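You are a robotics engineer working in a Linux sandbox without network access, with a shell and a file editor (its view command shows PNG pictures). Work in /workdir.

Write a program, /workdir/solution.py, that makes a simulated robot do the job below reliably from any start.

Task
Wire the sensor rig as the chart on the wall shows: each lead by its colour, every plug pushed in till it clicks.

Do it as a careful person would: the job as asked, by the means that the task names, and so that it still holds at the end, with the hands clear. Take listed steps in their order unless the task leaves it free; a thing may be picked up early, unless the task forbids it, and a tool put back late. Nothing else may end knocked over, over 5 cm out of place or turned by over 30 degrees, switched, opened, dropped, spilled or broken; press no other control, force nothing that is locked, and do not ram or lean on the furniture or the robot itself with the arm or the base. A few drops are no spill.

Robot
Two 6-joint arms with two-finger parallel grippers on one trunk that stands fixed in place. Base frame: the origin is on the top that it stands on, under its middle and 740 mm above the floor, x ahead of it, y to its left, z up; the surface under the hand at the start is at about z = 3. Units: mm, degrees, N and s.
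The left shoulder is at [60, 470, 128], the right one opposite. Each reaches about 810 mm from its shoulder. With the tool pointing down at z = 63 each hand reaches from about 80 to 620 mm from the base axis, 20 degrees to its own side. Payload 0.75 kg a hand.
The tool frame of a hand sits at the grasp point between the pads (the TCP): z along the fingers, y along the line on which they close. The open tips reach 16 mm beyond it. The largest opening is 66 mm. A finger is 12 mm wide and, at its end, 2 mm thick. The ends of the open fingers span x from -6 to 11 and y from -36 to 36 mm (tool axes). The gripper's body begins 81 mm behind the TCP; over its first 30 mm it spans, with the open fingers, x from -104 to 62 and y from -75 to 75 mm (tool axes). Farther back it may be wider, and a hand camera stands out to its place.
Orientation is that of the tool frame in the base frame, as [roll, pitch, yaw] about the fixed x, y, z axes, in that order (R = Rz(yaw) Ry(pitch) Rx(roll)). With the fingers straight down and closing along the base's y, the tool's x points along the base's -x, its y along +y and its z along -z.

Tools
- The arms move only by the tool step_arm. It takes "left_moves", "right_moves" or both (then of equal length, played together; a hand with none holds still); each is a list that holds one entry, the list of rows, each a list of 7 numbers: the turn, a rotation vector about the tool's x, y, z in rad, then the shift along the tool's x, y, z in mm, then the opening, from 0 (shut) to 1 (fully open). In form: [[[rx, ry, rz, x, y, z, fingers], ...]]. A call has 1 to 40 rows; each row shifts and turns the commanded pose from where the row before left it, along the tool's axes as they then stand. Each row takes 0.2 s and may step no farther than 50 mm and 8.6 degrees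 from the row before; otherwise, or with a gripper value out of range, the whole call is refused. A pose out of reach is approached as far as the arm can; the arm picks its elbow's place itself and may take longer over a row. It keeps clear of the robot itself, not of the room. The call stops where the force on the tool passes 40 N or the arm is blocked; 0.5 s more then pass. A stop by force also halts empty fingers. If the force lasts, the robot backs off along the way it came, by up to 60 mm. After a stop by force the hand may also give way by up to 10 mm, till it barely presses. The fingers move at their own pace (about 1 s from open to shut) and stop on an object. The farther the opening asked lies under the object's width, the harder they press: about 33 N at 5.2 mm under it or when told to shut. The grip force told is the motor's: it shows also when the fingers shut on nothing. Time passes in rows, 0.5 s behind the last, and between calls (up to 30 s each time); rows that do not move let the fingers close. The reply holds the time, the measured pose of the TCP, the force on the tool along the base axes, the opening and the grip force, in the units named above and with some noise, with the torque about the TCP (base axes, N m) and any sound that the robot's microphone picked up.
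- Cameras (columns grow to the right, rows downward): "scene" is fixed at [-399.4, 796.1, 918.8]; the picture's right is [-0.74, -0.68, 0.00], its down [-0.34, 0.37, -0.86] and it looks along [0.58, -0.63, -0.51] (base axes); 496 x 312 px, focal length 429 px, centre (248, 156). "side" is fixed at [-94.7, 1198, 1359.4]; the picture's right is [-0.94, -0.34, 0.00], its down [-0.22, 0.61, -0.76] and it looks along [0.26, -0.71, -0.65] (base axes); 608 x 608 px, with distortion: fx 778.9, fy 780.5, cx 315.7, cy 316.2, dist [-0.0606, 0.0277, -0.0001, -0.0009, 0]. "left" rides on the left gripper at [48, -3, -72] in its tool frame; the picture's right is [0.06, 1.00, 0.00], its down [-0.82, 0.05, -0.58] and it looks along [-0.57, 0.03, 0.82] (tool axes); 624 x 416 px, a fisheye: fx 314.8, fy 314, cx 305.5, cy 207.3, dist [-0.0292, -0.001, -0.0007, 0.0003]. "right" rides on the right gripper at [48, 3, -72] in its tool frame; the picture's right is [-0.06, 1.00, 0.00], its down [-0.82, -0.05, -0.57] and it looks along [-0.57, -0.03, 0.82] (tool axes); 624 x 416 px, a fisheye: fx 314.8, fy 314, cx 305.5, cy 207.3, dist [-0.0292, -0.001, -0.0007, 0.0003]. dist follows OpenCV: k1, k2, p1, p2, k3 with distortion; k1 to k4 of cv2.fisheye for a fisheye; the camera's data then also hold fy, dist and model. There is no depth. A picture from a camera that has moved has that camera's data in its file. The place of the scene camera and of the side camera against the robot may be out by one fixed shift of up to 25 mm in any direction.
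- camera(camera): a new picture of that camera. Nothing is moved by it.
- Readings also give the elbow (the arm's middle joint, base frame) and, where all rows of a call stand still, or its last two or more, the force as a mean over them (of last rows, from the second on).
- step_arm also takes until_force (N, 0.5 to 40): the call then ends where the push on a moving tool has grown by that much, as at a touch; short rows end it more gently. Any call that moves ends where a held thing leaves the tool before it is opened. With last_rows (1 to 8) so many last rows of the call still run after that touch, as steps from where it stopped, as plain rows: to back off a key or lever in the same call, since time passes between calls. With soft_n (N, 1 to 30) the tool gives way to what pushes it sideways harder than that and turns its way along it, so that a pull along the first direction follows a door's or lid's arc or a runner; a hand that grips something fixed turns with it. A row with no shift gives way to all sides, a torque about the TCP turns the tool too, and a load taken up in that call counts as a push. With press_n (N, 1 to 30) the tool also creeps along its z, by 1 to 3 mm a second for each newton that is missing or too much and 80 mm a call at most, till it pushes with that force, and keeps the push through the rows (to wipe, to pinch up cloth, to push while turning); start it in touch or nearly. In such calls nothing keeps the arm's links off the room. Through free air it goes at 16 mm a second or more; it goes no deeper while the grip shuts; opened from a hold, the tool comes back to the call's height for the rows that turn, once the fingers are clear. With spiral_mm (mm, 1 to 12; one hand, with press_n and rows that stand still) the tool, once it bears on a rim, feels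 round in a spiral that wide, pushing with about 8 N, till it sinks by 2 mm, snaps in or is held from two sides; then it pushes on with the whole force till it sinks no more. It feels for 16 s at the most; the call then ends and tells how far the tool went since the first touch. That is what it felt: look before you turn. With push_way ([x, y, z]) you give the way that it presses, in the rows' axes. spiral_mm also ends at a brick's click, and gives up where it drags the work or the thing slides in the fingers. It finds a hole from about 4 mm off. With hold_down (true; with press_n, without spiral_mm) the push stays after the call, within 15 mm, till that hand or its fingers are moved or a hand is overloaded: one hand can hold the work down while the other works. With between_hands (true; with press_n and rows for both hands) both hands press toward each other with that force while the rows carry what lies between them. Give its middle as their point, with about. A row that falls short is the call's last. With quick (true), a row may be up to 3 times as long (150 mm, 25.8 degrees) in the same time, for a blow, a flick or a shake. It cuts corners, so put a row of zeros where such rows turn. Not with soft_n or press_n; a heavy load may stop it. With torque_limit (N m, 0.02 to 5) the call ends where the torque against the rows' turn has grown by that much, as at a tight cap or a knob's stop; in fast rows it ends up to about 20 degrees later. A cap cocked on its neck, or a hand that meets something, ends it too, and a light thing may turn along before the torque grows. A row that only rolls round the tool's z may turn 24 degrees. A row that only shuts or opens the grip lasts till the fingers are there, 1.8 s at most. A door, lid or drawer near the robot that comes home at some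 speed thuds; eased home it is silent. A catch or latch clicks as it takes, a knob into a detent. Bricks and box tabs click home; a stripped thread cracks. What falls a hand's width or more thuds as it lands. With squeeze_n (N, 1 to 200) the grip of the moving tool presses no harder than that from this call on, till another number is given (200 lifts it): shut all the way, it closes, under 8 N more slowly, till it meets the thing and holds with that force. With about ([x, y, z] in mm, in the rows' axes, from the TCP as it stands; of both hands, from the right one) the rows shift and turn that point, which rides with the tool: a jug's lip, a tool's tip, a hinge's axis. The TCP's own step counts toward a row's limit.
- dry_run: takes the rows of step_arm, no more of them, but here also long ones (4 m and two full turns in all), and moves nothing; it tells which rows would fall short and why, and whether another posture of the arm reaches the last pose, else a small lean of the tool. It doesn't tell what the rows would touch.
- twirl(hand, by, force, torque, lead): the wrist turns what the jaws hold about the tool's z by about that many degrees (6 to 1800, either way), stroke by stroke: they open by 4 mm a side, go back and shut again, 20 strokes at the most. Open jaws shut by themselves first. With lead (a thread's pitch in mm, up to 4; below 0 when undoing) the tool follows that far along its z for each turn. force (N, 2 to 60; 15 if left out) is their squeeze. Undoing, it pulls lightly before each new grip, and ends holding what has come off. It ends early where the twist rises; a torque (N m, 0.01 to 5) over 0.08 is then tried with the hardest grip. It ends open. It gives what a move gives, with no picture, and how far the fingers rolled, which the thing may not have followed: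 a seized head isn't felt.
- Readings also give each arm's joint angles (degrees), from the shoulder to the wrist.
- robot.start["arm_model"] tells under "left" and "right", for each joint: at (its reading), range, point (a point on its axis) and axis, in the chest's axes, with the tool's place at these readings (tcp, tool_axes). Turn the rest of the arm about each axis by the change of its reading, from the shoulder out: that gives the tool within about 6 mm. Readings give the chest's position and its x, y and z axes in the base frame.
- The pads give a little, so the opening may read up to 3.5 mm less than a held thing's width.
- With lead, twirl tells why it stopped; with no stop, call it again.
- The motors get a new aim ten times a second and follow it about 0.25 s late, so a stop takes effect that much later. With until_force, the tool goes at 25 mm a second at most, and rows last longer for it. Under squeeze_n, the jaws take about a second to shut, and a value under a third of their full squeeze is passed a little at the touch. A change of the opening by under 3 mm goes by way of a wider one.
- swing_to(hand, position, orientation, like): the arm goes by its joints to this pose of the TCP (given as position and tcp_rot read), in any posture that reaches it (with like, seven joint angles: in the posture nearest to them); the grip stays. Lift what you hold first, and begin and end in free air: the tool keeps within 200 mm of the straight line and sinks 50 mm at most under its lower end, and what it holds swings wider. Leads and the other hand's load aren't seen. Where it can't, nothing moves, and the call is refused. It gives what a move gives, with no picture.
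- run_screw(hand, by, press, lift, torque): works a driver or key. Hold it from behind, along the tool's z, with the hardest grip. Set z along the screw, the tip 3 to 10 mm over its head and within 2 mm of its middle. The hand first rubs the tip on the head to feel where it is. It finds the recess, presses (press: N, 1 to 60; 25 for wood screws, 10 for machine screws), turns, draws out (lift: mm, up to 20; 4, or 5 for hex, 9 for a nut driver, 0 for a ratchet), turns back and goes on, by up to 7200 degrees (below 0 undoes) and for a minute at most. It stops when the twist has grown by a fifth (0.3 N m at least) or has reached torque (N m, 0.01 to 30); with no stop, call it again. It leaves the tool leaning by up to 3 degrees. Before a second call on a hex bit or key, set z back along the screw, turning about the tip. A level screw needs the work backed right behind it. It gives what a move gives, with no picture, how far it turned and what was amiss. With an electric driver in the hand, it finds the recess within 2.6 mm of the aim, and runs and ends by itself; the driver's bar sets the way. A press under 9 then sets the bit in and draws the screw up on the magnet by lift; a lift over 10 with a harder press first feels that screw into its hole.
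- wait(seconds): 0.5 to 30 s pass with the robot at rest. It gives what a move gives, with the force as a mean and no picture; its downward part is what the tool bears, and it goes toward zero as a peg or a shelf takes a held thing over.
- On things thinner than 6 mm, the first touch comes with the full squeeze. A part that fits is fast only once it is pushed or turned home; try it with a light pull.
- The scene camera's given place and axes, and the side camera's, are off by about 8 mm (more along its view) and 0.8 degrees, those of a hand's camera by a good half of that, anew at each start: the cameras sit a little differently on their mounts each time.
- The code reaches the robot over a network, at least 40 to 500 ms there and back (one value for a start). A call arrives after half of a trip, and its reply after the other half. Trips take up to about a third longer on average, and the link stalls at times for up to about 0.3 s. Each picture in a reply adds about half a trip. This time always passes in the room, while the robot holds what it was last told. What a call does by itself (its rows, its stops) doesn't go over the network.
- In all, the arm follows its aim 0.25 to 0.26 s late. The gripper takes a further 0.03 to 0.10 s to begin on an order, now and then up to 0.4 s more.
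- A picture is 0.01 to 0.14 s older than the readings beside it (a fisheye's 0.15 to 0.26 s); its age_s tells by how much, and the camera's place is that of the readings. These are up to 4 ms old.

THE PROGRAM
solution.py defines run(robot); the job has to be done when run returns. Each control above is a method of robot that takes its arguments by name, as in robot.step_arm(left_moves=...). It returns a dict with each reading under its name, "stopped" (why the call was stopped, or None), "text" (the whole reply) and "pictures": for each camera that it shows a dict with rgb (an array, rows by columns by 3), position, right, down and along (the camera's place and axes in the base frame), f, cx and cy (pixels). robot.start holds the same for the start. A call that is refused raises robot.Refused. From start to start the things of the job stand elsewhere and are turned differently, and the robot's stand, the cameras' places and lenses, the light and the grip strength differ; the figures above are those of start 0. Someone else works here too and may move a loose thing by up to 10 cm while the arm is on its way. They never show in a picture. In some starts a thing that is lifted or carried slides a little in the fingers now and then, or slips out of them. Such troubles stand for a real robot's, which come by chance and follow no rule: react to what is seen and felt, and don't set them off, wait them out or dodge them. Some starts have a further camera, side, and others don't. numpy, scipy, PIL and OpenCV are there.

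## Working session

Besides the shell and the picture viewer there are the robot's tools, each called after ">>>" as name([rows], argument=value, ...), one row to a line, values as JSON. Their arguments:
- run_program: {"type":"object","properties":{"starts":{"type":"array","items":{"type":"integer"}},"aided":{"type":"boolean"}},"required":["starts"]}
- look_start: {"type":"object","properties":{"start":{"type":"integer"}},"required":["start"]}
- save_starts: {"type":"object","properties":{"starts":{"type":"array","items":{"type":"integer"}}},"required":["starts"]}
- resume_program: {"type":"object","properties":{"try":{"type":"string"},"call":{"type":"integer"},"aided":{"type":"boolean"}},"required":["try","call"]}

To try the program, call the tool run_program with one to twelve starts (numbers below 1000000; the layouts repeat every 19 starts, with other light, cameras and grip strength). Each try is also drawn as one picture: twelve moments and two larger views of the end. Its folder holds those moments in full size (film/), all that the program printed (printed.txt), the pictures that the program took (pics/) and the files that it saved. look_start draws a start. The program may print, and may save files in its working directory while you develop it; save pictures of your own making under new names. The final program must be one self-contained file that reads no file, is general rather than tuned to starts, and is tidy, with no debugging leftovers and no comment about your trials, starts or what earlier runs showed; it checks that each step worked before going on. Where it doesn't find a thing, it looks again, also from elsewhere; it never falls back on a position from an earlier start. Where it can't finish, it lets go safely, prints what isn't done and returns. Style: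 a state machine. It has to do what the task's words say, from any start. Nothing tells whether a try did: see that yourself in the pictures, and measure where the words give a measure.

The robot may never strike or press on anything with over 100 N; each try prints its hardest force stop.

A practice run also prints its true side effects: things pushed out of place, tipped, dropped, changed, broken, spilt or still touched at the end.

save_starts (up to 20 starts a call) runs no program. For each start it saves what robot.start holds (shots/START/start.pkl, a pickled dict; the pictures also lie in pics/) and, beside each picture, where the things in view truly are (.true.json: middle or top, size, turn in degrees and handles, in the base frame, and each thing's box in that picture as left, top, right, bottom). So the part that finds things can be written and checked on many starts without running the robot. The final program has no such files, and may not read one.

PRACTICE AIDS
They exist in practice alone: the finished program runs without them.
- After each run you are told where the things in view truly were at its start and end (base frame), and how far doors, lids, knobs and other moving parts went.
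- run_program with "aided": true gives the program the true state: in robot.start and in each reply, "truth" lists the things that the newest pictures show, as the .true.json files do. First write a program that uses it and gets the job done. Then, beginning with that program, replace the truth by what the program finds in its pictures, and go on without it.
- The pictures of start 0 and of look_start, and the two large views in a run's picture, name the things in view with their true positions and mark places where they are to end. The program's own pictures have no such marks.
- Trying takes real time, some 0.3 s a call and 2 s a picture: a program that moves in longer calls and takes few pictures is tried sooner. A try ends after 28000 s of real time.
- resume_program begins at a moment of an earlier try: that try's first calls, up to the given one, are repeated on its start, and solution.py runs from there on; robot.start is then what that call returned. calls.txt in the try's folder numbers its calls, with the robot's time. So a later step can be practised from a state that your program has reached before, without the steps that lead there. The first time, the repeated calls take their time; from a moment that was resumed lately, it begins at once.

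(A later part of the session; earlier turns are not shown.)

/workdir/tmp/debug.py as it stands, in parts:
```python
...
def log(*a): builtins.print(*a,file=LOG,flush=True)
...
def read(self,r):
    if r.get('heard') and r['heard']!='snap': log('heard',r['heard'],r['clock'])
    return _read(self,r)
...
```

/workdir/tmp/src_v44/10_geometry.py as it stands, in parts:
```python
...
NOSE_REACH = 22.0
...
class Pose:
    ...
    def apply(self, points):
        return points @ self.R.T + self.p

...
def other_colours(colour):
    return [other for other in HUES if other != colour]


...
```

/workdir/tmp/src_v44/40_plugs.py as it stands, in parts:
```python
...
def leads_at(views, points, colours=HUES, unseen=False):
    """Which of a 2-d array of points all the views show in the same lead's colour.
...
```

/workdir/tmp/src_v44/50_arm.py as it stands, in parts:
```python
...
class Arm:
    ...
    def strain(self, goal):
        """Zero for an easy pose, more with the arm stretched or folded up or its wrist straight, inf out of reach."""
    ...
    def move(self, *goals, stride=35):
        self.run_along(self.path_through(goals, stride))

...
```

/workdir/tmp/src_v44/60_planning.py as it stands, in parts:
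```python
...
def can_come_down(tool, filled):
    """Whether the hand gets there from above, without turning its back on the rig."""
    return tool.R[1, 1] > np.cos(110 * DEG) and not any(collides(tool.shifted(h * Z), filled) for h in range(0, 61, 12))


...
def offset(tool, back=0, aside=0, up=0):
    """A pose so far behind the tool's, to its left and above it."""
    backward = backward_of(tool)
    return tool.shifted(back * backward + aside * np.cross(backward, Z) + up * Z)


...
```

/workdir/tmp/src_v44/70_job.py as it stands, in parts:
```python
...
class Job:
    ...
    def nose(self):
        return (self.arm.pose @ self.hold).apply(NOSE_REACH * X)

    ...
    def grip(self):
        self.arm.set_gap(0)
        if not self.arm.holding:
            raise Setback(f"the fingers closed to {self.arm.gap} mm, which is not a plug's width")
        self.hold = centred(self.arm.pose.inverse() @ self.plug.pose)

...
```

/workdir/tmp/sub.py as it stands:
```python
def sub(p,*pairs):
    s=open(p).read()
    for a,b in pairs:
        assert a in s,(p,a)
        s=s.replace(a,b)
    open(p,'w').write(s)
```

```bash
cd /workdir; cat src/70_job.py
```

```text
# ---------------------------------------------------------------- the job

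def viewpoints(*rows):
    return [Pose(np.array(row[:3], float), attitude(row[3] * DEG, row[4] * DEG)) for row in rows]


# Poses of the hand as x, y, z, yaw and pitch; those for searching and parking are in the base frame.
SEARCH_VIEWS = viewpoints((290, -200, 240, 0, 38), (250, -120, 260, 0, 42), (290, -300, 240, 0, 38),
                          (340, -200, 220, 0, 30), (280, -20, 260, 10, 38))
PARKING = dict(zip(("right", "left"), viewpoints((300, -420, 260, 0, 0), (300, 360, 260, 0, 0))))
CALIBRATION_VIEWS = {
    "right": viewpoints((-190, 0, 230, 0, 5), (-170, -120, 150, 20, 25), (-90, -20, 100, 0, 32),
                        (-110, 110, 130, 10, 32)),
    "left": viewpoints((-190, 190, 210, -25, 30), (-190, 220, 190, -20, 12), (-110, 250, 130, -20, 30),
                       (-90, 200, 105, 0, 32))}
CHART_VIEWS = viewpoints((-235, 20, 245, 0, 43), (-200, -40, 260, 0, 48), (-200, 70, 260, 0, 48),
                         (-270, 20, 270, 0, 45), (-170, 0, 200, 0, 38))
OVERVIEWS = viewpoints((-215, 95, 215, 0, 14), (-215, -95, 215, 0, 12), (-290, -120, 200, 0, 8), (-290, 100, 200, 0, 8),
                       (-150, 170, 160, 10, 20), (-210, 220, 220, 20, 15), (-140, 0, 160, 0, 15),
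                       (-150, -170, 160, -10, 20), (-230, -240, 220, -20, 5))
INSPECTION_VIEWS = viewpoints((-95, 188, 135, 12, 24), (-90, 45, 135, 0, 20), (-90, -45, 135, 0, 20),
                              (-90, -195, 135, 0, 20), (-110, -150, 150, 0, 28), (-110, 0, 150, 0, 28),
                              (-100, 145, 140, 0, 26), (-100, 170, 140, 35, 30))
SOCKET_NAMES = ("the far left device", "the near left device", "hub port 1", "hub port 2", "hub port 3", "hub port 4",
                "the near right device", "the far right device")
MOST_SETBACKS = 40


class Job:
    """Each state is a method that returns the next one; a Setback leads to the state recover."""

    def __init__(self, robot):
        self.troubles = (Setback, robot.Refused, np.linalg.LinAlgError)
        self.calibration = Calibration(robot.start)
        self.arms = [Arm(robot, side, self.calibration) for side in ("right", "left")]
        self.wiring = {}            # the chart's colour for each socket
        self.filled = set()         # sockets with their plug in
        self.latched = set()        # those of them that clicked
        self.loose = set()          # those of them whose plug is not all the way in
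        self.unsure = False         # whether the sockets need a new look
        self.pressed = Counter()    # how often each socket's plug was pressed home
        self.pulled = set()         # colours just drawn out by the lead
        self.tried = []             # colour and place of each plug gone for
        self.failed = []            # socket and grasp of each go that did not latch its plug
        self.setbacks = 0
        self.overviews, self.close_views = [], []

        self.plug = self.socket = self.grasp = None
        self.ways = []              # ways to get the fingers round the plug
        self.retries = 0            # earlier goes at this plug where it lies
        self.misses = 0             # failed goes at the socket with this grip
        self.hold = None            # the plug's pose in the tool frame
        self.draped = False         # whether another lead lies on the held plug
        self.axes = None            # the plug's axes for the push
        self.bias = np.zeros(3)     # how far the last picture put the nose from the readings

    def run(self):
        state = self.find_rig
        while state:
            try:
                state = state()
            except self.troubles as setback:
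                print(f"{state.__name__}: {setback}")
                self.setbacks += 1
                if state == self.recover:
                    self.hold = None
                state = self.recover if self.setbacks < MOST_SETBACKS + 5 else None
        left_open = [name for socket, name in enumerate(SOCKET_NAMES) if socket not in self.filled - self.loose]
        print("Not plugged in: " + ", ".join(left_open) if left_open else "The rig is wired as the chart shows.")

    # ---- helpers

    @property
    def ready_arms(self):
        return [arm for arm in self.arms if arm.calibrated]

    def rise(self):
        pose = self.arm.pose
        if pose.p[2] < 130:
            self.arm.move(pose.shifted((140 - pose.p[2]) * Z - 15 * X))

    def park(self, arm):
        arm.opening = 1.0
        arm.move(self.calibration.base @ PARKING[arm.side])

    def take_turn(self, arm):
        if arm is not self.arm:
            self.rise()
            self.park(self.arm)
            self.arm = arm

    def look_from(self, pose, match=0):
        """A picture from a pose, or from as near it as the arm reaches with ease."""
        arm = self.arm
        inward = unit((self.calibration.base.apply(arm.chain.points[0]) - pose.p) * (X + Y))
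        nearer = (pose.shifted(distance * inward) for distance in range(0, 100, 8))
        self.rise()
        arm.opening = 1.0
        arm.move(next((option for option in nearer if arm.strain(option) < 0.7), pose))
        return arm.look(self.filled, match)

    def calibrate(self, views):
        """Learns how the arm and its camera differ from their readings."""
        arm, mount = self.arm, None
        for pose in CALIBRATION_VIEWS[arm.side]:
            views.append(self.look_from(pose, match=3 if sum(view.located for view in views) < 2 else 2))
            if not mount and len(views) >= 3:
                mount = measure_mount(views, self.calibration.mounts[arm.side])
                if mount:
                    self.calibration.add_mount(arm.side, *mount)
        arm.calibrated = mount is not None and sum(view.located for view in views) >= 3
        if not arm.calibrated:
            raise Setback(f"the {arm.side} arm could not be calibrated")

    def look_for_plugs(self, wanted):
        """Looks from one place after another till all wanted plugs are seen well, else adds doubtful ones."""
        plugs, self.overviews = [], []
        for pose in OVERVIEWS:
            view = self.look_from(pose)
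            self.overviews.append(view)
            for plug in find_plugs(view, wanted, self.filled):
                plug.clutter = clutter(view, plug.pose)
                plugs = distinct(plugs + [plug])
            missing = wanted - Counter(plug.colour for plug in plugs if plug.sure)
            simple = len(wanted) == 1 and not any(self.attempts(plug) for plug in plugs)
            if not missing and (simple or len(self.overviews) >= 4):
                break
        return [plug for plug in plugs if plug.sure or missing[plug.colour]]

    def doubt(self, plug):
        """What speaks against going for this plug now."""
        return 12 * plug.clutter + 4 * self.attempts(plug) + (0 if plug.sure else 4 + 40 * max(0, 0.8 - plug.fit))

    def attempts(self, plug):
        return sum(colour == plug.colour and np.linalg.norm(place - plug.pose.p) < 30 for colour, place in self.tried)

    def choose(self, plug, socket):
        """Makes this the task in hand; tells whether there is a grasp for it."""
        self.plug, self.socket, self.hold, self.misses = plug, socket, None, 0
        failed = [grasp for where, grasp in self.failed if where == socket]
        self.grasp = plan_grasp(self.ready_arms, plug, socket, self.filled - {socket}, failed)
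        return self.grasp is not None

    def follow(self, view):
        """Measures the chosen plug anew in a close view; tells whether it shows there."""
        self.close_views.append(view)
        plug = follow_plug(view, self.plug, self.filled)
        self.plug = plug or self.plug
        return plug is not None

    def measure_hold(self):
        """Finds the plug in the fingers; gives how far the picture puts its nose from the readings."""
        arm = self.arm
        if not arm.holding:
            raise Setback("the plug has left the fingers")
        view = arm.look(self.filled, hold=self.hold)
        plug = find_held(view, self.plug.colour, self.hold)
        if plug:
            self.hold = view.tool.inverse() @ plug.pose
        else:
            self.misses += 1
        self.draped = is_draped(view, self.plug.colour, view.tool @ self.hold)
        return (view.tool @ self.hold).apply(NOSE_REACH * X) - self.nose()

    def nose(self):
        return (self.arm.pose @ self.hold).apply(NOSE_REACH * X)

    def goal(self, distance):
        """The tool's pose that puts the nose so far in front of the socket."""
        return (plug_at_socket(self.socket, distance, self.axes) @ self.hold.inverse()).shifted(-self.bias)

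    def entry(self):
        """Where the nose is from the socket's mouth."""
        return self.nose() + self.bias - SOCKETS[self.socket]

    def draw_clear(self):
        """Draws the held plug back from the rig and lifts it."""
        pose, nose = self.arm.pose, self.nose()
        back = pose.shifted(-max(0, nose[0] + 52) * X)
        if nose[2] < 30:
            back = back.shifted(10 * Z)
        self.arm.move(back, back.shifted(max(0, CARRY_Z - (back @ self.hold).p[2]) * Z), stride=15)

    def lower(self, tool, back=0, aside=0):
        """Comes down to a pose. From aside it moves across just over the plug, from the back along the mat."""
        arm = self.arm
        arm.move(offset(tool, back, aside, 45), offset(tool, back, aside, 26), stride=8)
        arm.edge(offset(tool, back, aside, 20), 1)
        for share in (1, 0.75, 0.5, 0.25, 0, 0) if aside else ():
            arm.edge(offset(tool, back, share * aside, 17))
        for height, gain in ((14, 0.6), (8, 0.5), (3.5, 0.5)):
            arm.edge(offset(tool, back, up=height), gain)
        for distance in range(back - 6, -1, -6):
            arm.edge(offset(tool, distance, up=3))
        arm.edge(tool)

    def grip(self):
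        self.arm.set_gap(0)
        if not self.arm.holding:
            raise Setback(f"the fingers closed to {self.arm.gap} mm, which is not a plug's width")
        self.hold = centred(self.arm.pose.inverse() @ self.plug.pose)

    def is_loose(self, socket, proud):
        """Whether a plug that stands so far proud needs pressing home; any doubt counts till it was pressed twice."""
        if self.pressed[socket] < 2:
            return proud > 1.2 or socket not in self.latched
        return proud > (2.5 if socket in self.latched else 1.6)

    # ---- states

    def find_rig(self):
        """Looks for the row of sockets from one place after another, and calibrates the right arm on it."""
        left = self.arms[1]
        self.calibration.assume_rig(*RIG_GUESS)
        for arm in self.arms:
            arm.bend_elbow()
        if self.calibration.base.inverse().apply(left.pose.p)[1] < 300:
            self.park(left)
        for pose in SEARCH_VIEWS:
            view = self.look_from(self.calibration.base @ pose, match=6)
            if view.located:
                self.calibrate([view])
                return self.read_chart
        raise Setback("the rig was not found")

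    def read_chart(self):
        """Looks at the chart and the labels till each socket's colour is beyond doubt."""
        chart = Chart()
        for pose in CHART_VIEWS:
            view = self.look_from(pose)
            if view.located:
                chart.add(view)
            self.wiring = chart.wiring()
            if self.wiring:
                return self.prepare_left_arm
        raise Setback("the chart could not be read")

    def prepare_left_arm(self):
        """Calibrates the left arm while the sockets are still empty and can serve as marks."""
        self.take_turn(self.arms[1])
        self.calibrate([])
        return self.survey

    def survey(self):
        """Looks over the loose plugs and chooses the next one, its socket and its grasp."""
        self.take_turn(self.arms[0])
        wanted = Counter(colour for socket, colour in self.wiring.items() if socket not in self.filled)
        if not wanted or self.unsure or any(arm.popped for arm in self.arms):
            return self.inspect
        plugs = self.look_for_plugs(wanted)
        tasks = order_tasks(plugs, self.wiring, self.filled, find_crossings(self.overviews, wanted, plugs))
        if not tasks:
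            self.unsure = True
            raise Setback("no loose plug was found")
        number, socket = min(tasks, key=lambda task: tasks[task] + self.doubt(plugs[task[0]]))
        plug = plugs[number]
        self.retries = self.attempts(plug)
        self.tried.append((plug.colour, plug.pose.p))
        return self.approach if self.choose(plug, socket) else self.pull_out

    def pull_out(self):
        """Draws a hemmed-in plug into the open by its lead, pinching so lightly that a lead which is fast slips."""
        over = Pose(self.plug.point(-PLUG_TAIL) + (-75, 0, 135), attitude(0, 15 * DEG))
        self.take_turn(min(self.ready_arms, key=lambda arm: arm.strain(over) + ARM_COST[arm.side]))
        self.close_views = []
        sightings = [self.follow(self.look_from(over.shifted(aside * Y))) for aside in (40, -40)]
        if not any(sightings) and self.retries < 2:
            raise Setback("the plug is not where it was seen")
        self.pulled.add(self.plug.colour)
        anchors = [socket for socket in self.filled if self.wiring[socket] == self.plug.colour]
        at_need = not self.grasp or self.retries >= 4
        pull = plan_pull(self.ready_arms, self.plug, self.close_views, self.filled, anchors, at_need)
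        if not pull and self.grasp:
            return self.approach
        if not pull:
            raise Setback("there is no room to take the plug or its lead")
        arm, tool, shift = pull
        self.take_turn(arm)
        arm.opening = PINCH_GAP / FULL_GAP
        arm.move(tool.shifted(80 * Z))
        self.lower(tool)
        arm.set_gap(0)
        if not 1.2 < arm.gap < 11:
            raise Setback(f"the fingers closed to {arm.gap} mm, which is not a lead's width")
        arm.set_gap(0, PINCH_FORCE)
        arm.move(arm.pose.shifted(shift + 4 * Z), stride=6)
        self.setbacks += 1
        return self.let_go

    def approach(self):
        """Hovers over the plug, makes sure that it still lies there and measures it closely."""
        arm = self.grasp.arm
        self.take_turn(arm)
        self.close_views = []
        arm.opening = GRASP_GAP / FULL_GAP
        arm.move(plan_side_view(arm, grasp_pose(self.plug.pose, self.grasp.hold()), self.filled, (-1) ** self.retries))
        self.follow(arm.look(self.filled))
        if not self.choose(self.plug, self.socket) or self.grasp.arm is not arm:
            raise Setback("the plug cannot be taken as it lies")
        tool = grasp_pose(self.plug.pose, self.grasp.hold())
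        arm.move(tool.shifted(70 * Z), tool.shifted(46 * Z))
        if not self.follow(arm.look(self.filled)) and self.retries < 2:
            raise Setback("the plug is not where it was seen")
        self.ways = ways_in(self.grasp, self.plug, self.close_views, self.filled)
        risky = not self.ways or self.ways[0].risk > 0.45 or self.retries >= 2
        hemmed_in = risky or is_overhung(self.close_views, self.plug)
        return self.pull_out if hemmed_in and self.plug.colour not in self.pulled else self.take

    def take(self):
        """Closes the fingers on the plug and lifts it, going in and out under any lead that passes over it."""
        arm = self.arm
        self.pulled.discard(self.plug.colour)
        if not self.ways:
            raise Setback("there is no room for the fingers")
        way = self.ways[self.retries // 2 * 3 % len(self.ways)]
        arm.opening = way.gap / FULL_GAP
        self.lower(way.tool, way.back, way.aside)
        if np.linalg.norm(arm.pose.p - way.tool.p) > 9:
            self.failed.append((self.socket, self.grasp))
            raise Setback("the hand did not get down to the plug")
        self.grip()
        if way.back or way.aside:
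            arm.move(offset(arm.pose, way.back + 20 * bool(way.back), way.aside, 8), stride=10)
        self.draw_clear()
        self.measure_hold()
        return self.line_up

    def line_up(self):
        """Brings the plug's nose to the mouth of the socket."""
        arm = self.arm
        _, self.axes = plan_insertion(arm, self.hold, self.socket, self.filled)
        if self.axes is None or self.misses >= 4:
            self.failed.append((self.socket, self.grasp))
            return self.lay_down
        if self.draped:
            return self.lay_down
        self.bias = np.zeros(3)
        over = self.goal(58)
        arm.move(over.shifted((CARRY_Z - SOCKETS[self.socket, 2]) * Z), self.goal(45))
        arm.move(self.goal(33).shifted(-2 * Z), stride=5)
        arm.edge(self.goal(29).shifted(-2 * Z), 1)
        for distance in (25, 24, 23):
            arm.edge(self.goal(distance).shifted(-2 * Z))
            if self.entry()[2] < 1.5:
                break
        before = self.nose()
        self.bias = self.measure_hold()
        if self.draped or np.linalg.norm(self.nose() - before) > 3 or np.linalg.norm(self.bias) > 1.5:
            self.misses += 1
            self.draw_clear()
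            return self.line_up
        for distance in (19, 15, 11, 8, 5, 3):
            arm.edge(self.goal(distance))
        for distance in (2.5, 2, 1.5):
            if np.linalg.norm(self.entry()[1:]) > 1:
                arm.edge(self.goal(distance))
        return self.push

    def push(self):
        """Pushes harder and harder along the socket's axis till the plug clicks.

        A plug that sticks half way in is left there, to be pressed home with a new grip.
        """
        arm = self.arm
        arm.clicked = False
        with noted("push"):
            arm.edge(self.goal(0))
            arm.edge(self.goal(-2.5), 0.3)
            for force in np.arange(3, 34, 2.5):
                depth = self.entry()[0]
                if arm.clicked or arm.force[0] < -33 or force > 8 and depth < 1.5:
                    break
                arm.lean(force * X, 0.4 * arm.pose.step_to(self.goal(-depth)))
        depth = self.entry()[0]
        arm.relax()
        if arm.clicked:
            return self.release
        print(f"push: no click with the nose {depth:.0f} mm in")
        if depth > 5:
            self.setbacks += 1
            self.unsure = True
            return self.release
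        self.misses += 1
        self.draw_clear()
        self.measure_hold()
        return self.line_up

    def release(self):
        """Leaves the plug in its socket and lifts the open fingers off it."""
        self.filled.add(self.socket)
        if self.arm.clicked:
            self.latched.add(self.socket)
        else:
            self.failed.append((self.socket, self.grasp))
        self.hold = None
        self.arm.set_gap(GRASP_GAP)
        self.arm.move(self.arm.pose.shifted(45 * self.axes[:, 2] - 10 * X), stride=20)
        return self.survey

    def lay_down(self):
        """Lays the held plug on the mat, to take it anew."""
        tool = plan_lay_down(self.arm, self.hold, self.socket, self.filled, self.overviews)
        if tool is None:
            raise Setback("there is no place to lay the plug down")
        self.arm.move(tool.shifted((CARRY_Z - LYING_Z) * Z))
        self.lower(tool)
        self.hold = None
        self.setbacks += 1
        return self.let_go

    def inspect(self):
        """Checks in close pictures which sockets have their plug, and whether it is all the way in."""
        self.unsure = False
        for arm in self.arms:
            arm.popped = False
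        seen = defaultdict(list)
        for pose in INSPECTION_VIEWS:
            near = [socket for socket in self.wiring if abs(SOCKETS[socket, 1] - pose.p[1]) < 100]
            if all(any(plug.fit > 0.85 for plug in seen[socket]) for socket in near):
                continue
            view = self.look_from(pose)
            for socket in near:
                plug = find_in_socket(view, self.wiring[socket], socket)
                seen[socket] += [plug] if plug else []
        self.filled = {socket for socket in seen if seen[socket]}
        proud = {socket: np.average([-SEATED_RIM - plug.pose.p[0] for plug in seen[socket]],
                                    weights=[(plug.fit - 0.5) ** 2 for plug in seen[socket]]) for socket in self.filled}
        self.latched &= self.filled
        self.loose = {socket for socket in proud if self.is_loose(socket, proud[socket])}
        for socket in sorted(self.loose, key=lambda socket: self.pressed[socket]):
            plug = Plug(self.wiring[socket], Pose(SOCKETS[socket] - (SEATED_RIM + proud[socket]) * X, np.eye(3)))
            if self.pressed[socket] < 4 and self.choose(plug, socket):
                return self.press_home
        return self.finish if len(self.filled) == len(self.wiring) else self.survey

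    def press_home(self):
        """Takes hold of a plug that stands proud and pushes it home; one that will not latch is drawn out again."""
        arm = self.grasp.arm
        self.take_turn(arm)
        self.pressed[self.socket] += 1
        tool = grasp_pose(self.plug.pose, self.grasp.hold())
        arm.opening = GRASP_GAP / FULL_GAP
        arm.move(tool.shifted(70 * Z), tool.shifted(46 * Z))
        arm.look(self.filled)
        self.lower(tool)
        self.grip()
        if self.pressed[self.socket] > 2 and self.socket not in self.latched:
            self.filled.remove(self.socket)
            del self.pressed[self.socket]
            self.draw_clear()
            return self.lay_down
        self.hold, arm.clicked = None, False
        enough = 19 + 3 * self.pressed[self.socket]
        with noted("press_home"):
            for force in np.arange(5, 33, 3.0):
                if force > enough and (arm.clicked or self.socket in self.latched) or arm.force[0] < -33:
                    break
                arm.lean(force * X, np.zeros(6))
        arm.relax()
        self.axes = turn(self.grasp.roll * X)
        return self.release

    def recover(self):
        """Gets the hand free, keeping a plug that it holds well."""
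        arm = self.arm
        arm.relax()
        arm.send([], 4)
        if arm.holding and self.hold is not None:
            self.misses += 1
            self.draw_clear()
            return self.line_up if self.misses < 6 and self.setbacks < MOST_SETBACKS else self.let_go
        self.unsure |= self.hold is not None
        return self.let_go

    def let_go(self):
        """Sets down what the fingers hold, opens them and lifts the hand."""
        arm, hold, self.hold = self.arm, self.hold, None
        if arm.holding and hold is not None:
            arm.move(arm.pose.shifted((LYING_Z + 4 - (arm.pose @ hold).p[2]) * Z), stride=12)
        if arm.opening == 0:
            arm.set_gap(GRASP_GAP)
        self.rise()
        if self.setbacks >= MOST_SETBACKS:
            return self.finish
        return self.survey if self.wiring else self.find_rig

    def finish(self):
        """Takes the hand clear of the work."""
        self.rise()
        self.park(self.arm)


def run(robot):
    Job(robot).run()
```

```bash
cd /workdir; grep -n "def is_overhung" -A28 src/40_plugs.py; grep -n "def is_draped" -A25 src/40_plugs.py; grep -n "def leads_at" -B2 -A25 src/40_plugs.py; grep -n "def ways_in" -A70 src/60_planning.py; grep -n "def offset" -A10 src/*.py
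```

```text
221:def is_overhung(views, plug):
222-    """Whether two views show another lead passing over a plug or over the start of its own lead."""
223-    ground = plug.pose.apply(np.array([(x, y, 0) for x in range(-50, 21, 3) for y in range(-9, 10, 3)]))
224-    points = ground + np.arange(4, 49, 4)[:, None, None] * Z
225-    return leads_at(views, points, other_colours(plug.colour)).any(0).mean() > 0.2
226-
227-
228-def is_draped(view, colour, pose):
229-    """Whether another lead lies on a plug."""
230-    points = np.array([[(x, y, 0) for x in range(-22, -1, 2)] for y in (-5, -2.5, 0, 2.5, 5)])
231-    return leads_at([view], pose.apply(points), other_colours(colour)).mean() > 0.12
232-
233-
234-def find_crossings(views, colours, plugs):
235-    """Pairs of a lower and an upper lead: the upper one cuts the lower one's picture in two.
236-
237-    Of two leads hooked into each other, the upper one is that which is on top nearer to the rig.
238-    A cut by a plug counts least, for a plug may merely hide a lead that runs beside it.
239-    """
240-    nearest = defaultdict(lambda: -np.inf)
241-    for view, lower in itertools.product(views, colours):
242-        on_mat = (np.abs(view.ground[..., 0] + 250) < 235) & (np.abs(view.ground[..., 1]) < RIG_EDGE)
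243-        labels, _ = ndimage.label(view.coloured[lower])
244-        pieces = np.flatnonzero(np.bincount(labels.ravel())[1:] > 40) + 1
245-        between = sum(widened(labels == piece, view.lead_width + 8) for piece in pieces) > 1
246-        for upper in set(colours) - {lower}:
247-            places = view.ground[between & on_mat & ndimage.binary_opening(view.coloured[upper])]
248-            if len(places) > 5:
249-                at_plug = sum(np.linalg.norm(places - plug.point(-17), axis=1) < 23
228:def is_draped(view, colour, pose):
229-    """Whether another lead lies on a plug."""
230-    points = np.array([[(x, y, 0) for x in range(-22, -1, 2)] for y in (-5, -2.5, 0, 2.5, 5)])
231-    return leads_at([view], pose.apply(points), other_colours(colour)).mean() > 0.12
232-
233-
234-def find_crossings(views, colours, plugs):
235-    """Pairs of a lower and an upper lead: the upper one cuts the lower one's picture in two.
236-
237-    Of two leads hooked into each other, the upper one is that which is on top nearer to the rig.
238-    A cut by a plug counts least, for a plug may merely hide a lead that runs beside it.
239-    """
240-    nearest = defaultdict(lambda: -np.inf)
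241-    for view, lower in itertools.product(views, colours):
242-        on_mat = (np.abs(view.ground[..., 0] + 250) < 235) & (np.abs(view.ground[..., 1]) < RIG_EDGE)
243-        labels, _ = ndimage.label(view.coloured[lower])
244-        pieces = np.flatnonzero(np.bincount(labels.ravel())[1:] > 40) + 1
245-        between = sum(widened(labels == piece, view.lead_width + 8) for piece in pieces) > 1
246-        for upper in set(colours) - {lower}:
247-            places = view.ground[between & on_mat & ndimage.binary_opening(view.coloured[upper])]
248-            if len(places) > 5:
249-                at_plug = sum(np.linalg.norm(places - plug.point(-17), axis=1) < 23
250-                              for plug in plugs if plug.colour == upper)
251-                nearest[lower, upper] = max(nearest[lower, upper], np.max(places[:, 0] - 1000 * at_plug))
252-    return {pair for pair in list(nearest) if nearest[pair] > nearest[pair[::-1]]}
253-
209-
210-
211:def leads_at(views, points, colours=HUES, unseen=False):
212-    """Which of a 2-d array of points all the views show in the same lead's colour.
213-
214-    unseen is what a view says of points outside its picture.
215-    """
216-    shown = [[is_coloured(view.sample(view.chroma[colour], points, 255 * unseen), view.sample(view.grey, points))
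217-              for view in views] for colour in colours]
218-    return np.all(shown, axis=1).any(0)
219-
220-
221-def is_overhung(views, plug):
222-    """Whether two views show another lead passing over a plug or over the start of its own lead."""
223-    ground = plug.pose.apply(np.array([(x, y, 0) for x in range(-50, 21, 3) for y in range(-9, 10, 3)]))
224-    points = ground + np.arange(4, 49, 4)[:, None, None] * Z
225-    return leads_at(views, points, other_colours(plug.colour)).any(0).mean() > 0.2
226-
227-
228-def is_draped(view, colour, pose):
229-    """Whether another lead lies on a plug."""
230-    points = np.array([[(x, y, 0) for x in range(-22, -1, 2)] for y in (-5, -2.5, 0, 2.5, 5)])
231-    return leads_at([view], pose.apply(points), other_colours(colour)).mean() > 0.12
232-
233-
234-def find_crossings(views, colours, plugs):
235-    """Pairs of a lower and an upper lead: the upper one cuts the lower one's picture in two.
236-
168:def ways_in(grasp, plug, views, filled):
169-    """The ways to a plug, least risky first."""
170-    landings = [(back, 0) for back in range(0, 49, 12)] + [(0, aside) for aside in (-36, -27, -18, 18, 27, 36)]
171-    heights = np.arange(0, 51, 5)
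172-    ways = []
173-    for along, gap, (back, aside) in itertools.product((0, 5, -3), (GRASP_GAP, 22), landings):
174-        tool = grasp_pose(plug.pose, grasp.hold(along=GRIP_AT + along))
175-        if not all(can_come_down(offset(tool, share * back, share * aside), filled) for share in (0.5, 1)):
176-            continue
177-        descent = [offset(tool, back, aside * (height >= 15), height) for height in heights]
178-        blocked = leads_at(views, swept(descent, 10.5, 0.5 * gap + 3), unseen=True)
179-        blocked |= leads_at(views, swept(descent, 1.5, 7.5), other_colours(plug.colour))
180-        bother = (back + abs(aside)) / 300 + 0.1 * bool(back or aside) + abs(along) / 60 + 0.05 * (gap < GRASP_GAP)
181-        ways.append(Way(blocked.mean(1) @ np.where(heights > 5, 1, 0.3) + bother, tool, gap, back, aside))
182-    return sorted(ways, key=lambda way: way.risk)
183-
184-
185-def plan_pull(arms, plug, views, filled, anchors, at_need):
186-    """An arm, a pose for pinching the plug's lead clear of the others, and the shift that draws the plug there.
187-
188-    anchors holds the socket of the lead's other end, if that is in; the lead must stay slack.
189-    At need, another lead may come between the fingers too. None if there is no room.
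190-    """
191-    column = np.array([[(x, y, z) for x in range(-12, 13, 4) for y in range(-20, 21, 4)] for z in range(5, 56, 5)])
192-    options = []
193-    for place in trace_lead(views, plug):
194-        ground = Pose(place.p * (X + Y), place.R)
195-        reach = (place.p - plug.point(GRIP_AT)) * (X + Y) - max(0, place.p[0] + 80) * X
196-        shift = reach * min(1, 80 / np.linalg.norm(reach))
197-        crossed = [leads_at(views, ground.apply(column) + share * shift, other_colours(plug.colour)).mean()
198-                   for share in (0, 0.33, 0.67, 1)]
199-        shared, slack = crossed[0] > 0.005, LEAD_LENGTH - np.linalg.norm(place.p - plug.point(-PLUG_TAIL))
200-        if shared and not at_need or any(np.linalg.norm(place.p + shift - SOCKETS[s]) > slack for s in anchors):
201-            continue
202-        after = Plug(plug.colour, plug.pose.shifted(shift))
203-        cost = 5 * shared + 20 * sum(crossed) + 2 * is_overhung(views, after) + abs(np.linalg.norm(reach) - 60) / 40
204-        options += [(cost + abs(pitch - 10) / 40 + ARM_COST[arm.side], arm, place, pitch, backward, shift)
205-                    for arm in arms for pitch in (10, 30, -10) for backward in (False, True)]
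206-    for _, arm, place, pitch, backward, shift in sorted(options, key=lambda option: option[0]):
207-        tool = grasp_pose(place, make_hold(pitch * DEG, backward=backward, along=0, depth=10))
208-        if all(can_come_down(pose, filled) and np.isfinite(arm.strain(pose)) for pose in (tool, tool.shifted(shift))):
209-            return arm, tool, shift
210-    return None
211-
212-
213-def lead_course(ends):
214-    """Points along the likely course of a lead between two plugs' poses, seen from above."""
215-    (a, b), (back_a, back_b) = [end.apply(-PLUG_TAIL * X)[:2] for end in ends], [-end.R[:2, 0] for end in ends]
216-    t, pull = np.linspace(0, 1, 61)[:, None], np.arange(40, 300, 10.0)[:, None, None]
217-    courses = ((1 - t) ** 3 * a + 3 * (1 - t) ** 2 * t * (a + pull * back_a)
218-               + 3 * (1 - t) * t ** 2 * (b + pull * back_b) + t ** 3 * b)
219-    lengths = np.linalg.norm(np.diff(courses, axis=1), axis=2).sum(1)
220-    return courses[np.abs(lengths - LEAD_LENGTH).argmin()]
221-
222-
223-def order_tasks(plugs, wiring, filled, crossings):
224-    """Rates each pair of a plug's number and a socket as the next task, by how far leads will then be in the way.
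225-
226-    A lead under a loose one should wait, or it carries that one off.
227-    """
228-    plugs = [Plug(plug.colour, plug.pose) for plug in plugs]
229-
230-    @functools.cache
231-    def hanging(colour, moved):
232-        """The course of a lead that has an end in a socket, and how much each point of it hinders."""
233-        sockets = [s for s in (*filled, *dict(moved).values()) if wiring[s] == colour]
234-        ends = [Pose(SOCKETS[s] - SEATED_RIM * X, np.eye(3)) for s in sockets]
235-        ends += [plug.pose for n, plug in enumerate(plugs) if plug.colour == colour and n not in dict(moved)]
236-        course = lead_course(ends[:2] if len(ends) > 1 else [ends[0], ends[0].shifted(-100 * X)])
237-        course = course if len(sockets) == 2 else course[:45]
238-        return course, 4 + 8 * np.exp(-((course[:, 0] + 40) / 60) ** 2)
src/60_planning.py:134:def offset(tool, back=0, aside=0, up=0):
src/60_planning.py-135-    """A pose so far behind the tool's, to its left and above it."""
src/60_planning.py-136-    backward = backward_of(tool)
src/60_planning.py-137-    return tool.shifted(back * backward + aside * np.cross(backward, Z) + up * Z)
src/60_planning.py-138-
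src/60_planning.py-139-
src/60_planning.py-140-def plan_side_view(arm, tool, filled, side):
src/60_planning.py-141-    """A pose high over a grasp and to one side of it, so that the heights of plug and leads show."""
src/60_planning.py-142-    for aside in (-45 * side, 45 * side, 0):
src/60_planning.py-143-        pose = Pose(offset(tool, 25, aside, 110).p, attitude(heading(-backward_of(tool)), 8 * DEG))
src/60_planning.py-144-        if not collides(pose, filled) and arm.strain(pose) < 1:
```

```bash
cd /workdir; cat tmp/debug.py; cat runs/061_start600023/printed.txt | cut -c1-200 | head -120
```

```text
import pickle,time,builtins
np.set_printoptions(precision=1,suppress=True,linewidth=200)
LOG=open('log.txt','w')
def log(*a): builtins.print(*a,file=LOG,flush=True)
def print(*a): log('!!',*a);builtins.print(*a)
REC=[];JOB=[]
def _wrap(name):
    f=getattr(Job,name)
    def g(self):
        JOB[:]=[self]
        try: return f(self)
        finally:
            a=self.arm;x=''
            if name=='survey' and not self.grasp and self.plug: x=f'{self.plug.colour} {self.plug.pose.p} h0 -> {self.socket} none no grasp'
            if name=='survey' and self.grasp and self.socket not in self.filled: G=self.grasp;x=f'{self.plug.colour} {self.plug.pose.p} h{heading(self.plug.pose.R[:,0])/DEG:.0f} -> {self.socket} {G.arm.side} p{G.pitch/DEG:.0f} r{G.roll/DEG:.0f} b{G.backward:d} c{G.cost:.1f}'
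            if name=='approach': x=f'{self.plug.pose.p} tilt {self.plug.pose.R[2,0]/DEG:.0f} fit {self.plug.fit:.2f} risk {self.ways[0].risk if self.ways else 9:.2f}'
            if name=='pull_out': x=f'gap {a.gap} F {a.reply[a.side+"_grip_force"]}'
            if name=='take': x=f'gap {a.gap} hold {self.hold and self.hold.p}'
            if name in('line_up','push') and self.hold is not None and getattr(self,'axes',None) is not None: x=f'entry {self.entry()} bias {self.bias} hold {self.hold.p} pitch {np.arcsin(a.pose.R[0,2])/DEG:.0f} roll {np.arcsin(self.axes[2,1])/DEG:.0f} F {getattr(a,"peak",0):.0f}'
            if name=='push': log('#trace',' '.join('%.0f,%.1f,%.1f'%tuple(e) for e in TR));TR.clear();log('#trace lean',*LT,'grip',a.reply[a.side+'_grip_force']);LT.clear()
            if name=='read_chart': x=str(self.wiring)
            if name in('find_rig','prepare_left_arm'): x=str([r['located'] for r in REC])+str(self.calibration.x[:3])
            if name not in('release',): log(f'{a.reply["clock"]:.0f}s pic{len(REC)}',name,x)
    g.__name__=name
    setattr(Job,name,g)
for n in 'find_rig read_chart prepare_left_arm survey pull_out approach take line_up push release lay_down press_home inspect recover let_go'.split(): _wrap(n)
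_pp=plan_pull
def plan_pull(*a):
    r=_pp(*a);log('# pull',*((r[0].side,r[1].p.round(),r[2].round()) if r else ('none',)));return r
_ot=order_tasks
def order_tasks(plugs,wiring,filled,crossings):
    if crossings: log('#',' '.join(sorted(a[0]+'<'+b[0] for a,b in crossings)))
    return _ot(plugs,wiring,filled,crossings)
_lower=Job.lower
def lower(self,tool,back=0,aside=0):
    _lower(self,tool,back,aside);e=tool.R.T@(self.arm.pose.p-tool.p)
    if back or aside or np.abs(e).max()>2.5: log('# back',back,'aside',aside,'gap',round(self.arm.opening*66),'err',e)
Job.lower=lower
_edge=Arm.edge;TR=[]
def edge(self,goal,gain=.5):
    _edge(self,goal,gain);j=JOB[0]
    if j.hold is not None and j.axes is not None and abs(j.entry()[0])<32 and abs(j.entry()[2])<9: TR.append(j.entry())
Arm.edge=edge
_lean=Arm.lean;LT=[]
def lean(self,force,steer):
    if force.any(): self.peak=force[0]
    _lean(self,force,steer);j=JOB[0]
    if j.hold is not None and force.any(): LT.append('%.0f:%.1f,%.1f,%.1f|%.0f,%.0f,%.0f'%(force[0],*j.entry(),*self.force))
Arm.lean=lean
_read=Arm._read
def read(self,r):
    if r.get('heard') and r['heard']!='snap': log('heard',r['heard'],r['clock'])
    return _read(self,r)
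Arm._read=read
_fis=find_in_socket
def find_in_socket(view,colour,socket):
    p=_fis(view,colour,socket);log('  in socket',socket,p and (np.round(p.pose.p[0]+SEATED_RIM,1).item(),round(float(p.fit),2)));return p
_look=Arm.look
def look(self,filled=(),match=0,hold=None):
    cam=self.robot.camera
    class Spy:
        def camera(s,**k):
            s.r=cam(**k);return s.r
    robot=self.robot;self.robot=spy=Spy()
    try: v=_look(self,filled,match,hold)
    finally: self.robot=robot
    REC.append(dict(pic={k:x for k,x in spy.r['pictures'][self.side].items() if k!='rgb'},truth=spy.r.get('truth'),side=self.side,q=self.q,gap=self.gap,filled=tuple(filled),match=match,pose=(v.pose.p,v.pose.R),tool=(v.tool.p,v.tool.R),located=v.located,hold=hold and (hold.p,hold.R)))
    return v
Arm.look=look
def run(robot):
    try: Job(robot).run()
    finally:
        import resource;log('#trace rss',resource.getrusage(resource.RUSAGE_SELF).ru_maxrss//1024,'cpu',round(time.process_time()))
        for r in REC: r['pic']={k:x for k,x in r['pic'].items() if k!='rgb'}
        pickle.dump(REC,open('rec.pkl','wb'))
push: no click with the nose 6 mm in
The rig is wired as the chart shows.
```

```bash
cd /workdir; sed -n 1,30p src/40_plugs.py; sed -n 1,60p src/60_planning.py; sed -n 120,168p src/60_planning.py
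```

```text
# ---------------------------------------------------------------- seeing the plugs

LYING_SPREAD = (15, 15, 1.5, 0.05, 0.5)


@dataclass
class Plug:
    """A plug's pose has x along the plug towards its nose.

    fit: the share of its outline seen. blur: how far that strays, in pixels. merit: see plug_merit.
    clutter: how much lies right beside it. views: those that it was measured in.
    """
    colour: str
    pose: Pose
    fit: float = 0.0
    blur: float = 0.0
    merit: float = 0.0
    clutter: float = 0.0
    views: tuple = ()

    @property
    def sure(self):
        """Strands of a lead that run side by side can pass for a plug, but not for this much of its outline."""
        return self.fit > 0.7 and self.merit > 0.6

    def point(self, along):
        return self.pose.p + along * self.pose.R[:, 0]

    def distance(self, other):
        return np.linalg.norm(self.point(GRIP_AT) - other.point(GRIP_AT))
# ---------------------------------------------------------------- planning

PITCH = 32 * DEG
GRASP_GAP = 26.0
PINCH_GAP = 32.0
PINCH_FORCE = 4.0
CARRY_Z = 76.0
RELAY_COST = 12.0
# The right arm faces the rig; the left one only helps out with plugs beyond its reach.
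ARM_COST = {"right": 0.0, "left": 8.0}


def hand_points():
    """Points on the fingers, the gripper's body and its two cameras, in the tool frame."""
    sections = ((16.5, -2.5, 7.7, 1.5), (-10, -7, 14, 9.5), (-38, -12, 21, 35), (-70, -17, 28, 42))
    fingers = [(x, sign * (0.5 * GRASP_GAP + y), z) for z, far, near, thickness in sections
               for x in (far, near) for y in (0, thickness) for sign in (-1, 1)]
    blocks = (((-30, 30), (-75, -25, 25, 75), (-81, -140)), ((-104, -60), (-25, 25), (-81, -130)),
              ((35, 62), (-15, 15), (-60, -95)))
    return np.array(fingers + [point for block in blocks for point in itertools.product(*block)], float)


HAND_POINTS = hand_points()


def collides(tool, filled):
    """Whether the hand would touch the bench, the rig, the tools beside it, the wall or a plug that is in."""
    x, y, z = tool.apply(HAND_POINTS).T
    hit = (z < MAT_Z + 10) & (HAND_POINTS[:, 2] < -20) | (x > WALL_X - 15)
    hit |= (np.abs(y) < RIG_EDGE) & (x > -4) & (z < 102)
    hit |= (y > RIG_EDGE + 65) & (z < np.where(x < -200, 130, 45))
    hit |= (np.abs(np.abs(y) - 195) < 80) & (x > 12) & (z < 176)
    for socket in filled:
        hit |= (x > -48) & (np.hypot(y - SOCKETS[socket, 1], z - SOCKETS[socket, 2]) < 11)
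    return bool(hit.any())


def can_come_down(tool, filled):
    """Whether the hand gets there from above, without turning its back on the rig."""
    return tool.R[1, 1] > np.cos(110 * DEG) and not any(collides(tool.shifted(h * Z), filled) for h in range(0, 61, 12))


def centred(hold):
    """The hold once the closing fingers have brought the round plug to their middle plane."""
    ahead, left = unit(hold.R[:, 0] * (X + Z)), np.sign(hold.R[1, 1]) * Y
    return Pose(hold.p * (X + Z), np.column_stack([ahead, left, np.cross(ahead, left)]))


def make_hold(pitch, roll=0.0, backward=False, along=GRIP_AT, depth=6.0):
    """A plug's pose in the tool frame, with the fingertips reaching depth mm past its axis."""
    R = attitude(0, pitch)
    tip = np.array([-5, 0, 0.45 * GRASP_GAP * abs(np.sin(roll)) - depth])
    tool = Pose(along * X, turn(np.pi * backward * Z) @ turn(roll * X)) @ Pose(tip - R @ TIP_NEAR, R)
    return tool.inverse()


def grasp_pose(plug_pose, hold):
    """The tool's pose for a hold, kept off the mat."""
    tool = plug_pose @ hold.inverse()
    lowest = tool.apply(HAND_POINTS)[:, 2].min()
    return best


def clutter(view, plug_pose):
    """The share of the ground right beside a plug on which leads show."""
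    points = np.array([[(GRIP_AT + x, y, -4.5) for x in range(-8, 9, 2)] for y in (-19, -16, -13, -10, 10, 13, 16, 19)])
    return float(leads_at([view], plug_pose.apply(points)).mean())


def backward_of(tool):
    """The level direction in which the hand backs away from its fingertips."""
    return np.cross(Z, unit(tool.R[:, 1] * (X + Y)))


def offset(tool, back=0, aside=0, up=0):
    """A pose so far behind the tool's, to its left and above it."""
    backward = backward_of(tool)
    return tool.shifted(back * backward + aside * np.cross(backward, Z) + up * Z)


def plan_side_view(arm, tool, filled, side):
    """A pose high over a grasp and to one side of it, so that the heights of plug and leads show."""
    for aside in (-45 * side, 45 * side, 0):
        pose = Pose(offset(tool, 25, aside, 110).p, attitude(heading(-backward_of(tool)), 8 * DEG))
        if not collides(pose, filled) and arm.strain(pose) < 1:
            return pose
    return tool.shifted(95 * Z)


class Way(NamedTuple):
    """A way to get the fingers round a plug, and how likely a lead is to come under or between them.

    They land so far back from the tool's last pose to get under a lead, or so far aside to shoulder one away.
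    """
    risk: float
    tool: Pose
    gap: float
    back: int
    aside: int


def swept(tools, inner, outer):
    """For each of the tool's poses, points level with the fingertips on a strip to either side of its middle."""
    strips = np.array([(x, sign * y, TIP_NEAR[2])
                       for x in range(-5, 12, 4) for sign in (-1, 1) for y in np.linspace(inner, outer, 3)])
    return np.array([tool.apply(strips) for tool in tools])


def ways_in(grasp, plug, views, filled):
```

```bash
cd /workdir; grep -v '^#trace' runs/061_start600023/log.txt | cut -c1-170 | head -70; grep -h '^# back' runs/0[45]*/log.txt | awk '{print $3,$5}' | sort | uniq -c | sort -rn | head -20; grep -h ' take gap' runs/0[45]*/log.txt | wc -l
```

```text
19s pic5 find_rig [True, True, True, True, True][ 479.  -202.8   -1.3]
28s pic8 read_chart {2: 'blue', 4: 'green', 3: 'yellow', 5: 'orange', 1: 'blue', 7: 'green', 0: 'yellow', 6: 'orange'}
44s pic12 prepare_left_arm [True, True, True, True, True, True, True, True, True, True, True, True][ 476.5 -198.    -2. ]
# b<y o<g
62s pic16 survey green [-70.7 -66.9  10.5] h19 -> 4 right p27 r0 b0 c0.8
68s pic18 approach [-71.7 -67.3  11.6] tilt -1 fit 0.96 risk 0.00
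80s pic19 take gap 14.0 hold [-12.1  -0.3  19.8]
93s pic20 line_up entry [-3.8  0.  -0.5] bias [-0.   0.1 -0.1] hold [-12.3  -0.3  20.1] pitch 32 roll 0 F 0
105s pic20 push entry [ 9.6 -0.1  1. ] bias [-0.   0.1 -0.1] hold [-12.3  -0.3  20.1] pitch 32 roll 0 F 18
# b<y o<g
123s pic24 survey yellow [-129.    27.2   10.5] h-29 -> 3 right p32 r0 b0 c0.0
128s pic26 approach [-129.4   27.5   11.9] tilt -1 fit 0.96 risk 0.00
140s pic27 take gap 13.8 hold [-10.4  -0.2  19.7]
154s pic28 line_up entry [-3.3  0.5 -0.4] bias [-0.1 -0.2 -0. ] hold [-10.6  -0.2  19.8] pitch 33 roll 0 F 18
166s pic28 push entry [ 8.6 -0.4  0.5] bias [-0.1 -0.2 -0. ] hold [-10.6  -0.2  19.8] pitch 33 roll 0 F 18
# o<g
182s pic32 survey blue [-112.6  163.4   10.6] h-11 -> 2 right p32 r0 b0 c0.0
188s pic34 approach [-113.5  163.2   11.8] tilt -1 fit 0.94 risk 0.00
199s pic35 take gap 13.7 hold [-12.1  -0.2  19.4]
212s pic36 line_up entry [-3.1  0.1 -0.5] bias [-0.1  0.1 -0.2] hold [-12.5  -0.2  19.5] pitch 32 roll 0 F 18
224s pic36 push entry [ 8.8 -0.2  1. ] bias [-0.1  0.1 -0.2] hold [-12.5  -0.2  19.5] pitch 32 roll 0 F 16
# o<g y<b
241s pic40 survey blue [-95.6 247.6  10.6] h26 -> 1 right p32 r0 b0 c0.0
247s pic42 approach [-96.2 247.2  11.1] tilt -1 fit 0.94 risk 0.00
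258s pic43 take gap 13.0 hold [-10.5  -0.2  21.1]
272s pic44 line_up entry [-2.9 -0.7  0.4] bias [-0.1 -0.4 -0.4] hold [-10.2  -0.1  21.1] pitch 33 roll 0 F 16
283s pic44 push entry [ 8.6 -0.3  0.2] bias [-0.1 -0.4 -0.4] hold [-10.2  -0.1  21.1] pitch 33 roll 0 F 16
# o<g
300s pic48 survey green [ -43.5 -150.    10.4] h4 -> 7 right p27 r0 b0 c0.8
307s pic50 approach [ -43.6 -149.7   10.7] tilt -1 fit 0.94 risk 0.00
319s pic51 take gap 13.2 hold [-13.   -0.3  19. ]
334s pic52 line_up entry [-1.8 -0.7  0.6] bias [-0.1  0.3 -0.4] hold [-12.8  -0.3  18.8] pitch 27 roll 0 F 16
348s pic52 push entry [ 9.3 -0.4  2. ] bias [-0.1  0.3 -0.4] hold [-12.8  -0.3  18.8] pitch 27 roll 0 F 20
365s pic56 survey yellow [-85.2 104.3  10.5] h-18 -> 0 right p32 r0 b0 c1.0
370s pic58 approach [-85.5 104.3  11.2] tilt -1 fit 0.93 risk 0.00
382s pic59 take gap 12.9 hold [-12.3  -0.1  20.3]
396s pic60 line_up entry [-3.2  0.1  0.8] bias [-0.1 -0.3 -0.3] hold [-12.6  -0.2  20.6] pitch 31 roll 7 F 20
409s pic60 push entry [ 9.9 -0.5  0.1] bias [-0.1 -0.3 -0.3] hold [-12.6  -0.2  20.6] pitch 32 roll 7 F 16
417s pic61 survey orange [-172.5 -101.4   10.9] h-9 -> 5 right p32 r0 b0 c0.0
423s pic63 approach [-173.5 -101.2   11.9] tilt -1 fit 0.83 risk 0.14
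# back 12 aside 0 gap 26 err [ 1.8 -2.4  0. ]
439s pic64 take gap 13.1 hold [-12.1  -0.2  20.2]
452s pic65 line_up entry [-2.7 -0.3  0.2] bias [-0.1 -0.   0. ] hold [-12.2  -0.2  20.2] pitch 32 roll 0 F 16
466s pic65 push entry [ 8.4 -0.5  0.9] bias [-0.1 -0.   0. ] hold [-12.2  -0.2  20.2] pitch 33 roll 0 F 20
473s pic66 survey orange [-187.1 -200.2   10.5] h-54 -> 6 right p32 r0 b0 c0.0
479s pic68 approach [-187.2 -200.2   11.5] tilt -1 fit 0.94 risk 0.00
491s pic69 take gap 13.2 hold [-10.4  -0.3  19.6]
506s pic70 line_up entry [-1.6  0.5  0.7] bias [-0.  0. -0.] hold [-10.4  -0.4  19.6] pitch 33 roll 0 F 20
!! push: no click with the nose 6 mm in
523s pic70 push entry [ 5.7 -0.9  0.2] bias [-0.  0. -0.] hold [-10.4  -0.4  19.6] pitch 32 roll 0 F 28
527s pic70 survey 
  in socket 1 (0.1, 0.88)
  in socket 0 (-0.3, 0.96)
  in socket 2 (-0.6, 0.94)
  in socket 4 (-0.5, 0.68)
  in socket 3 (-0.9, 0.96)
  in socket 4 (-0.4, 0.94)
  in socket 3 (-2.2, 0.57)
  in socket 5 (-1.1, 0.79)
  in socket 7 (0.4, 0.94)
  in socket 6 (-4.9, 0.96)
  in socket 5 (-1.0, 0.94)
  in socket 7 (0.1, 0.94)
  in socket 6 (-4.6, 0.93)
543s pic75 inspect 
568s pic76 press_home 
572s pic76 survey 
  in socket 1 (0.4, 0.9)
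  in socket 0 (-0.1, 0.96)
  in socket 2 (-0.6, 0.96)
      7 0 0
      3 36 0
      3 24 0
      3 0 -27
      2 48 0
136
```

```bash
cd /workdir; grep -n "NOSE_REACH\s*=\|PLUG_TAIL\s*=\|GRIP_AT\s*=\|SEATED_RIM\s*=" src/*.py
python3 - <<'E'
exec(open('tmp/sub.py').read())
sub('src/40_plugs.py',('''def is_draped(view, colour, pose):''','''def is_crossed(views, plug):
    """Whether two views show another lead passing low over a plug or its nose."""
    line = plug.pose.apply(np.arange(-22, NOSE_REACH + 6, 2)[:, None] * X)
    points = line + np.arange(4, 31, 2)[:, None, None] * Z
    return leads_at(views, points, other_colours(plug.colour)).any(0).sum() >= 2


def is_draped(view, colour, pose):'''))
sub('src/60_planning.py',('''def plan_pull(''','''def plan_retreat(arm, way, filled):
    """How far to draw a gripped plug back along the mat, so that its nose gets out from under a lead."""
    for back in range(way.back + 45, way.back, -12):
        pose = offset(way.tool, back, way.aside)
        if can_come_down(pose, filled) and np.isfinite(arm.strain(pose)):
            return back
    return way.back


def plan_pull('''))
sub('src/70_job.py',('''        self.grip()
        if way.back or way.aside:
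            arm.move(offset(arm.pose, way.back + 20 * bool(way.back), way.aside, 8), stride=10)
''','''        self.grip()
        under_lead = way.back or not self.grasp.backward and is_crossed(self.close_views, self.plug)
        back = plan_retreat(arm, way, self.filled) if under_lead else 0
        if back or way.aside:
            arm.move(offset(arm.pose, back, way.aside, 8), stride=10)
'''))
E
cat >> tmp/debug.py <<'E'
_pr=plan_retreat
def plan_retreat(arm,way,filled):
    r=_pr(arm,way,filled);log('# retreat',r,'way.back',way.back);return r
E
bash tmp/build.sh; cat tmp/v.py
```

```text
src/10_geometry.py:45:PLUG_TAIL = BODY_LENGTH + TAPER_LENGTH
src/10_geometry.py:47:NOSE_REACH = 22.0
src/10_geometry.py:48:SEATED_RIM = 11.5
src/10_geometry.py:49:GRIP_AT = -14.0
import subprocess,sys,re
o=subprocess.run('python3 tmp/s.py '+sys.argv[1],shell=True,capture_output=True,text=True).stdout
for blk in o.split('== '):
    if any(blk.startswith(f'runs/{sys.argv[1]}_start{s}\n') for s in sys.argv[2:]):
        t=blk.replace('<approach: the plug is not where it was seen> recover let_go','<GONE>').replace(' recover let_go','').replace("the fingers closed to","closed").replace(", which is not a plug's width","").replace('there is no room to take the plug or its lead','no room').replace(' c0.0','')
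        t=re.sub(r' P\[[^\]]*\]F\d+',' IN',t);t=re.sub(r' \d:(-?[01]\.\d)','',t)
        print('\n'.join(l[:230] for l in t.splitlines()))
```

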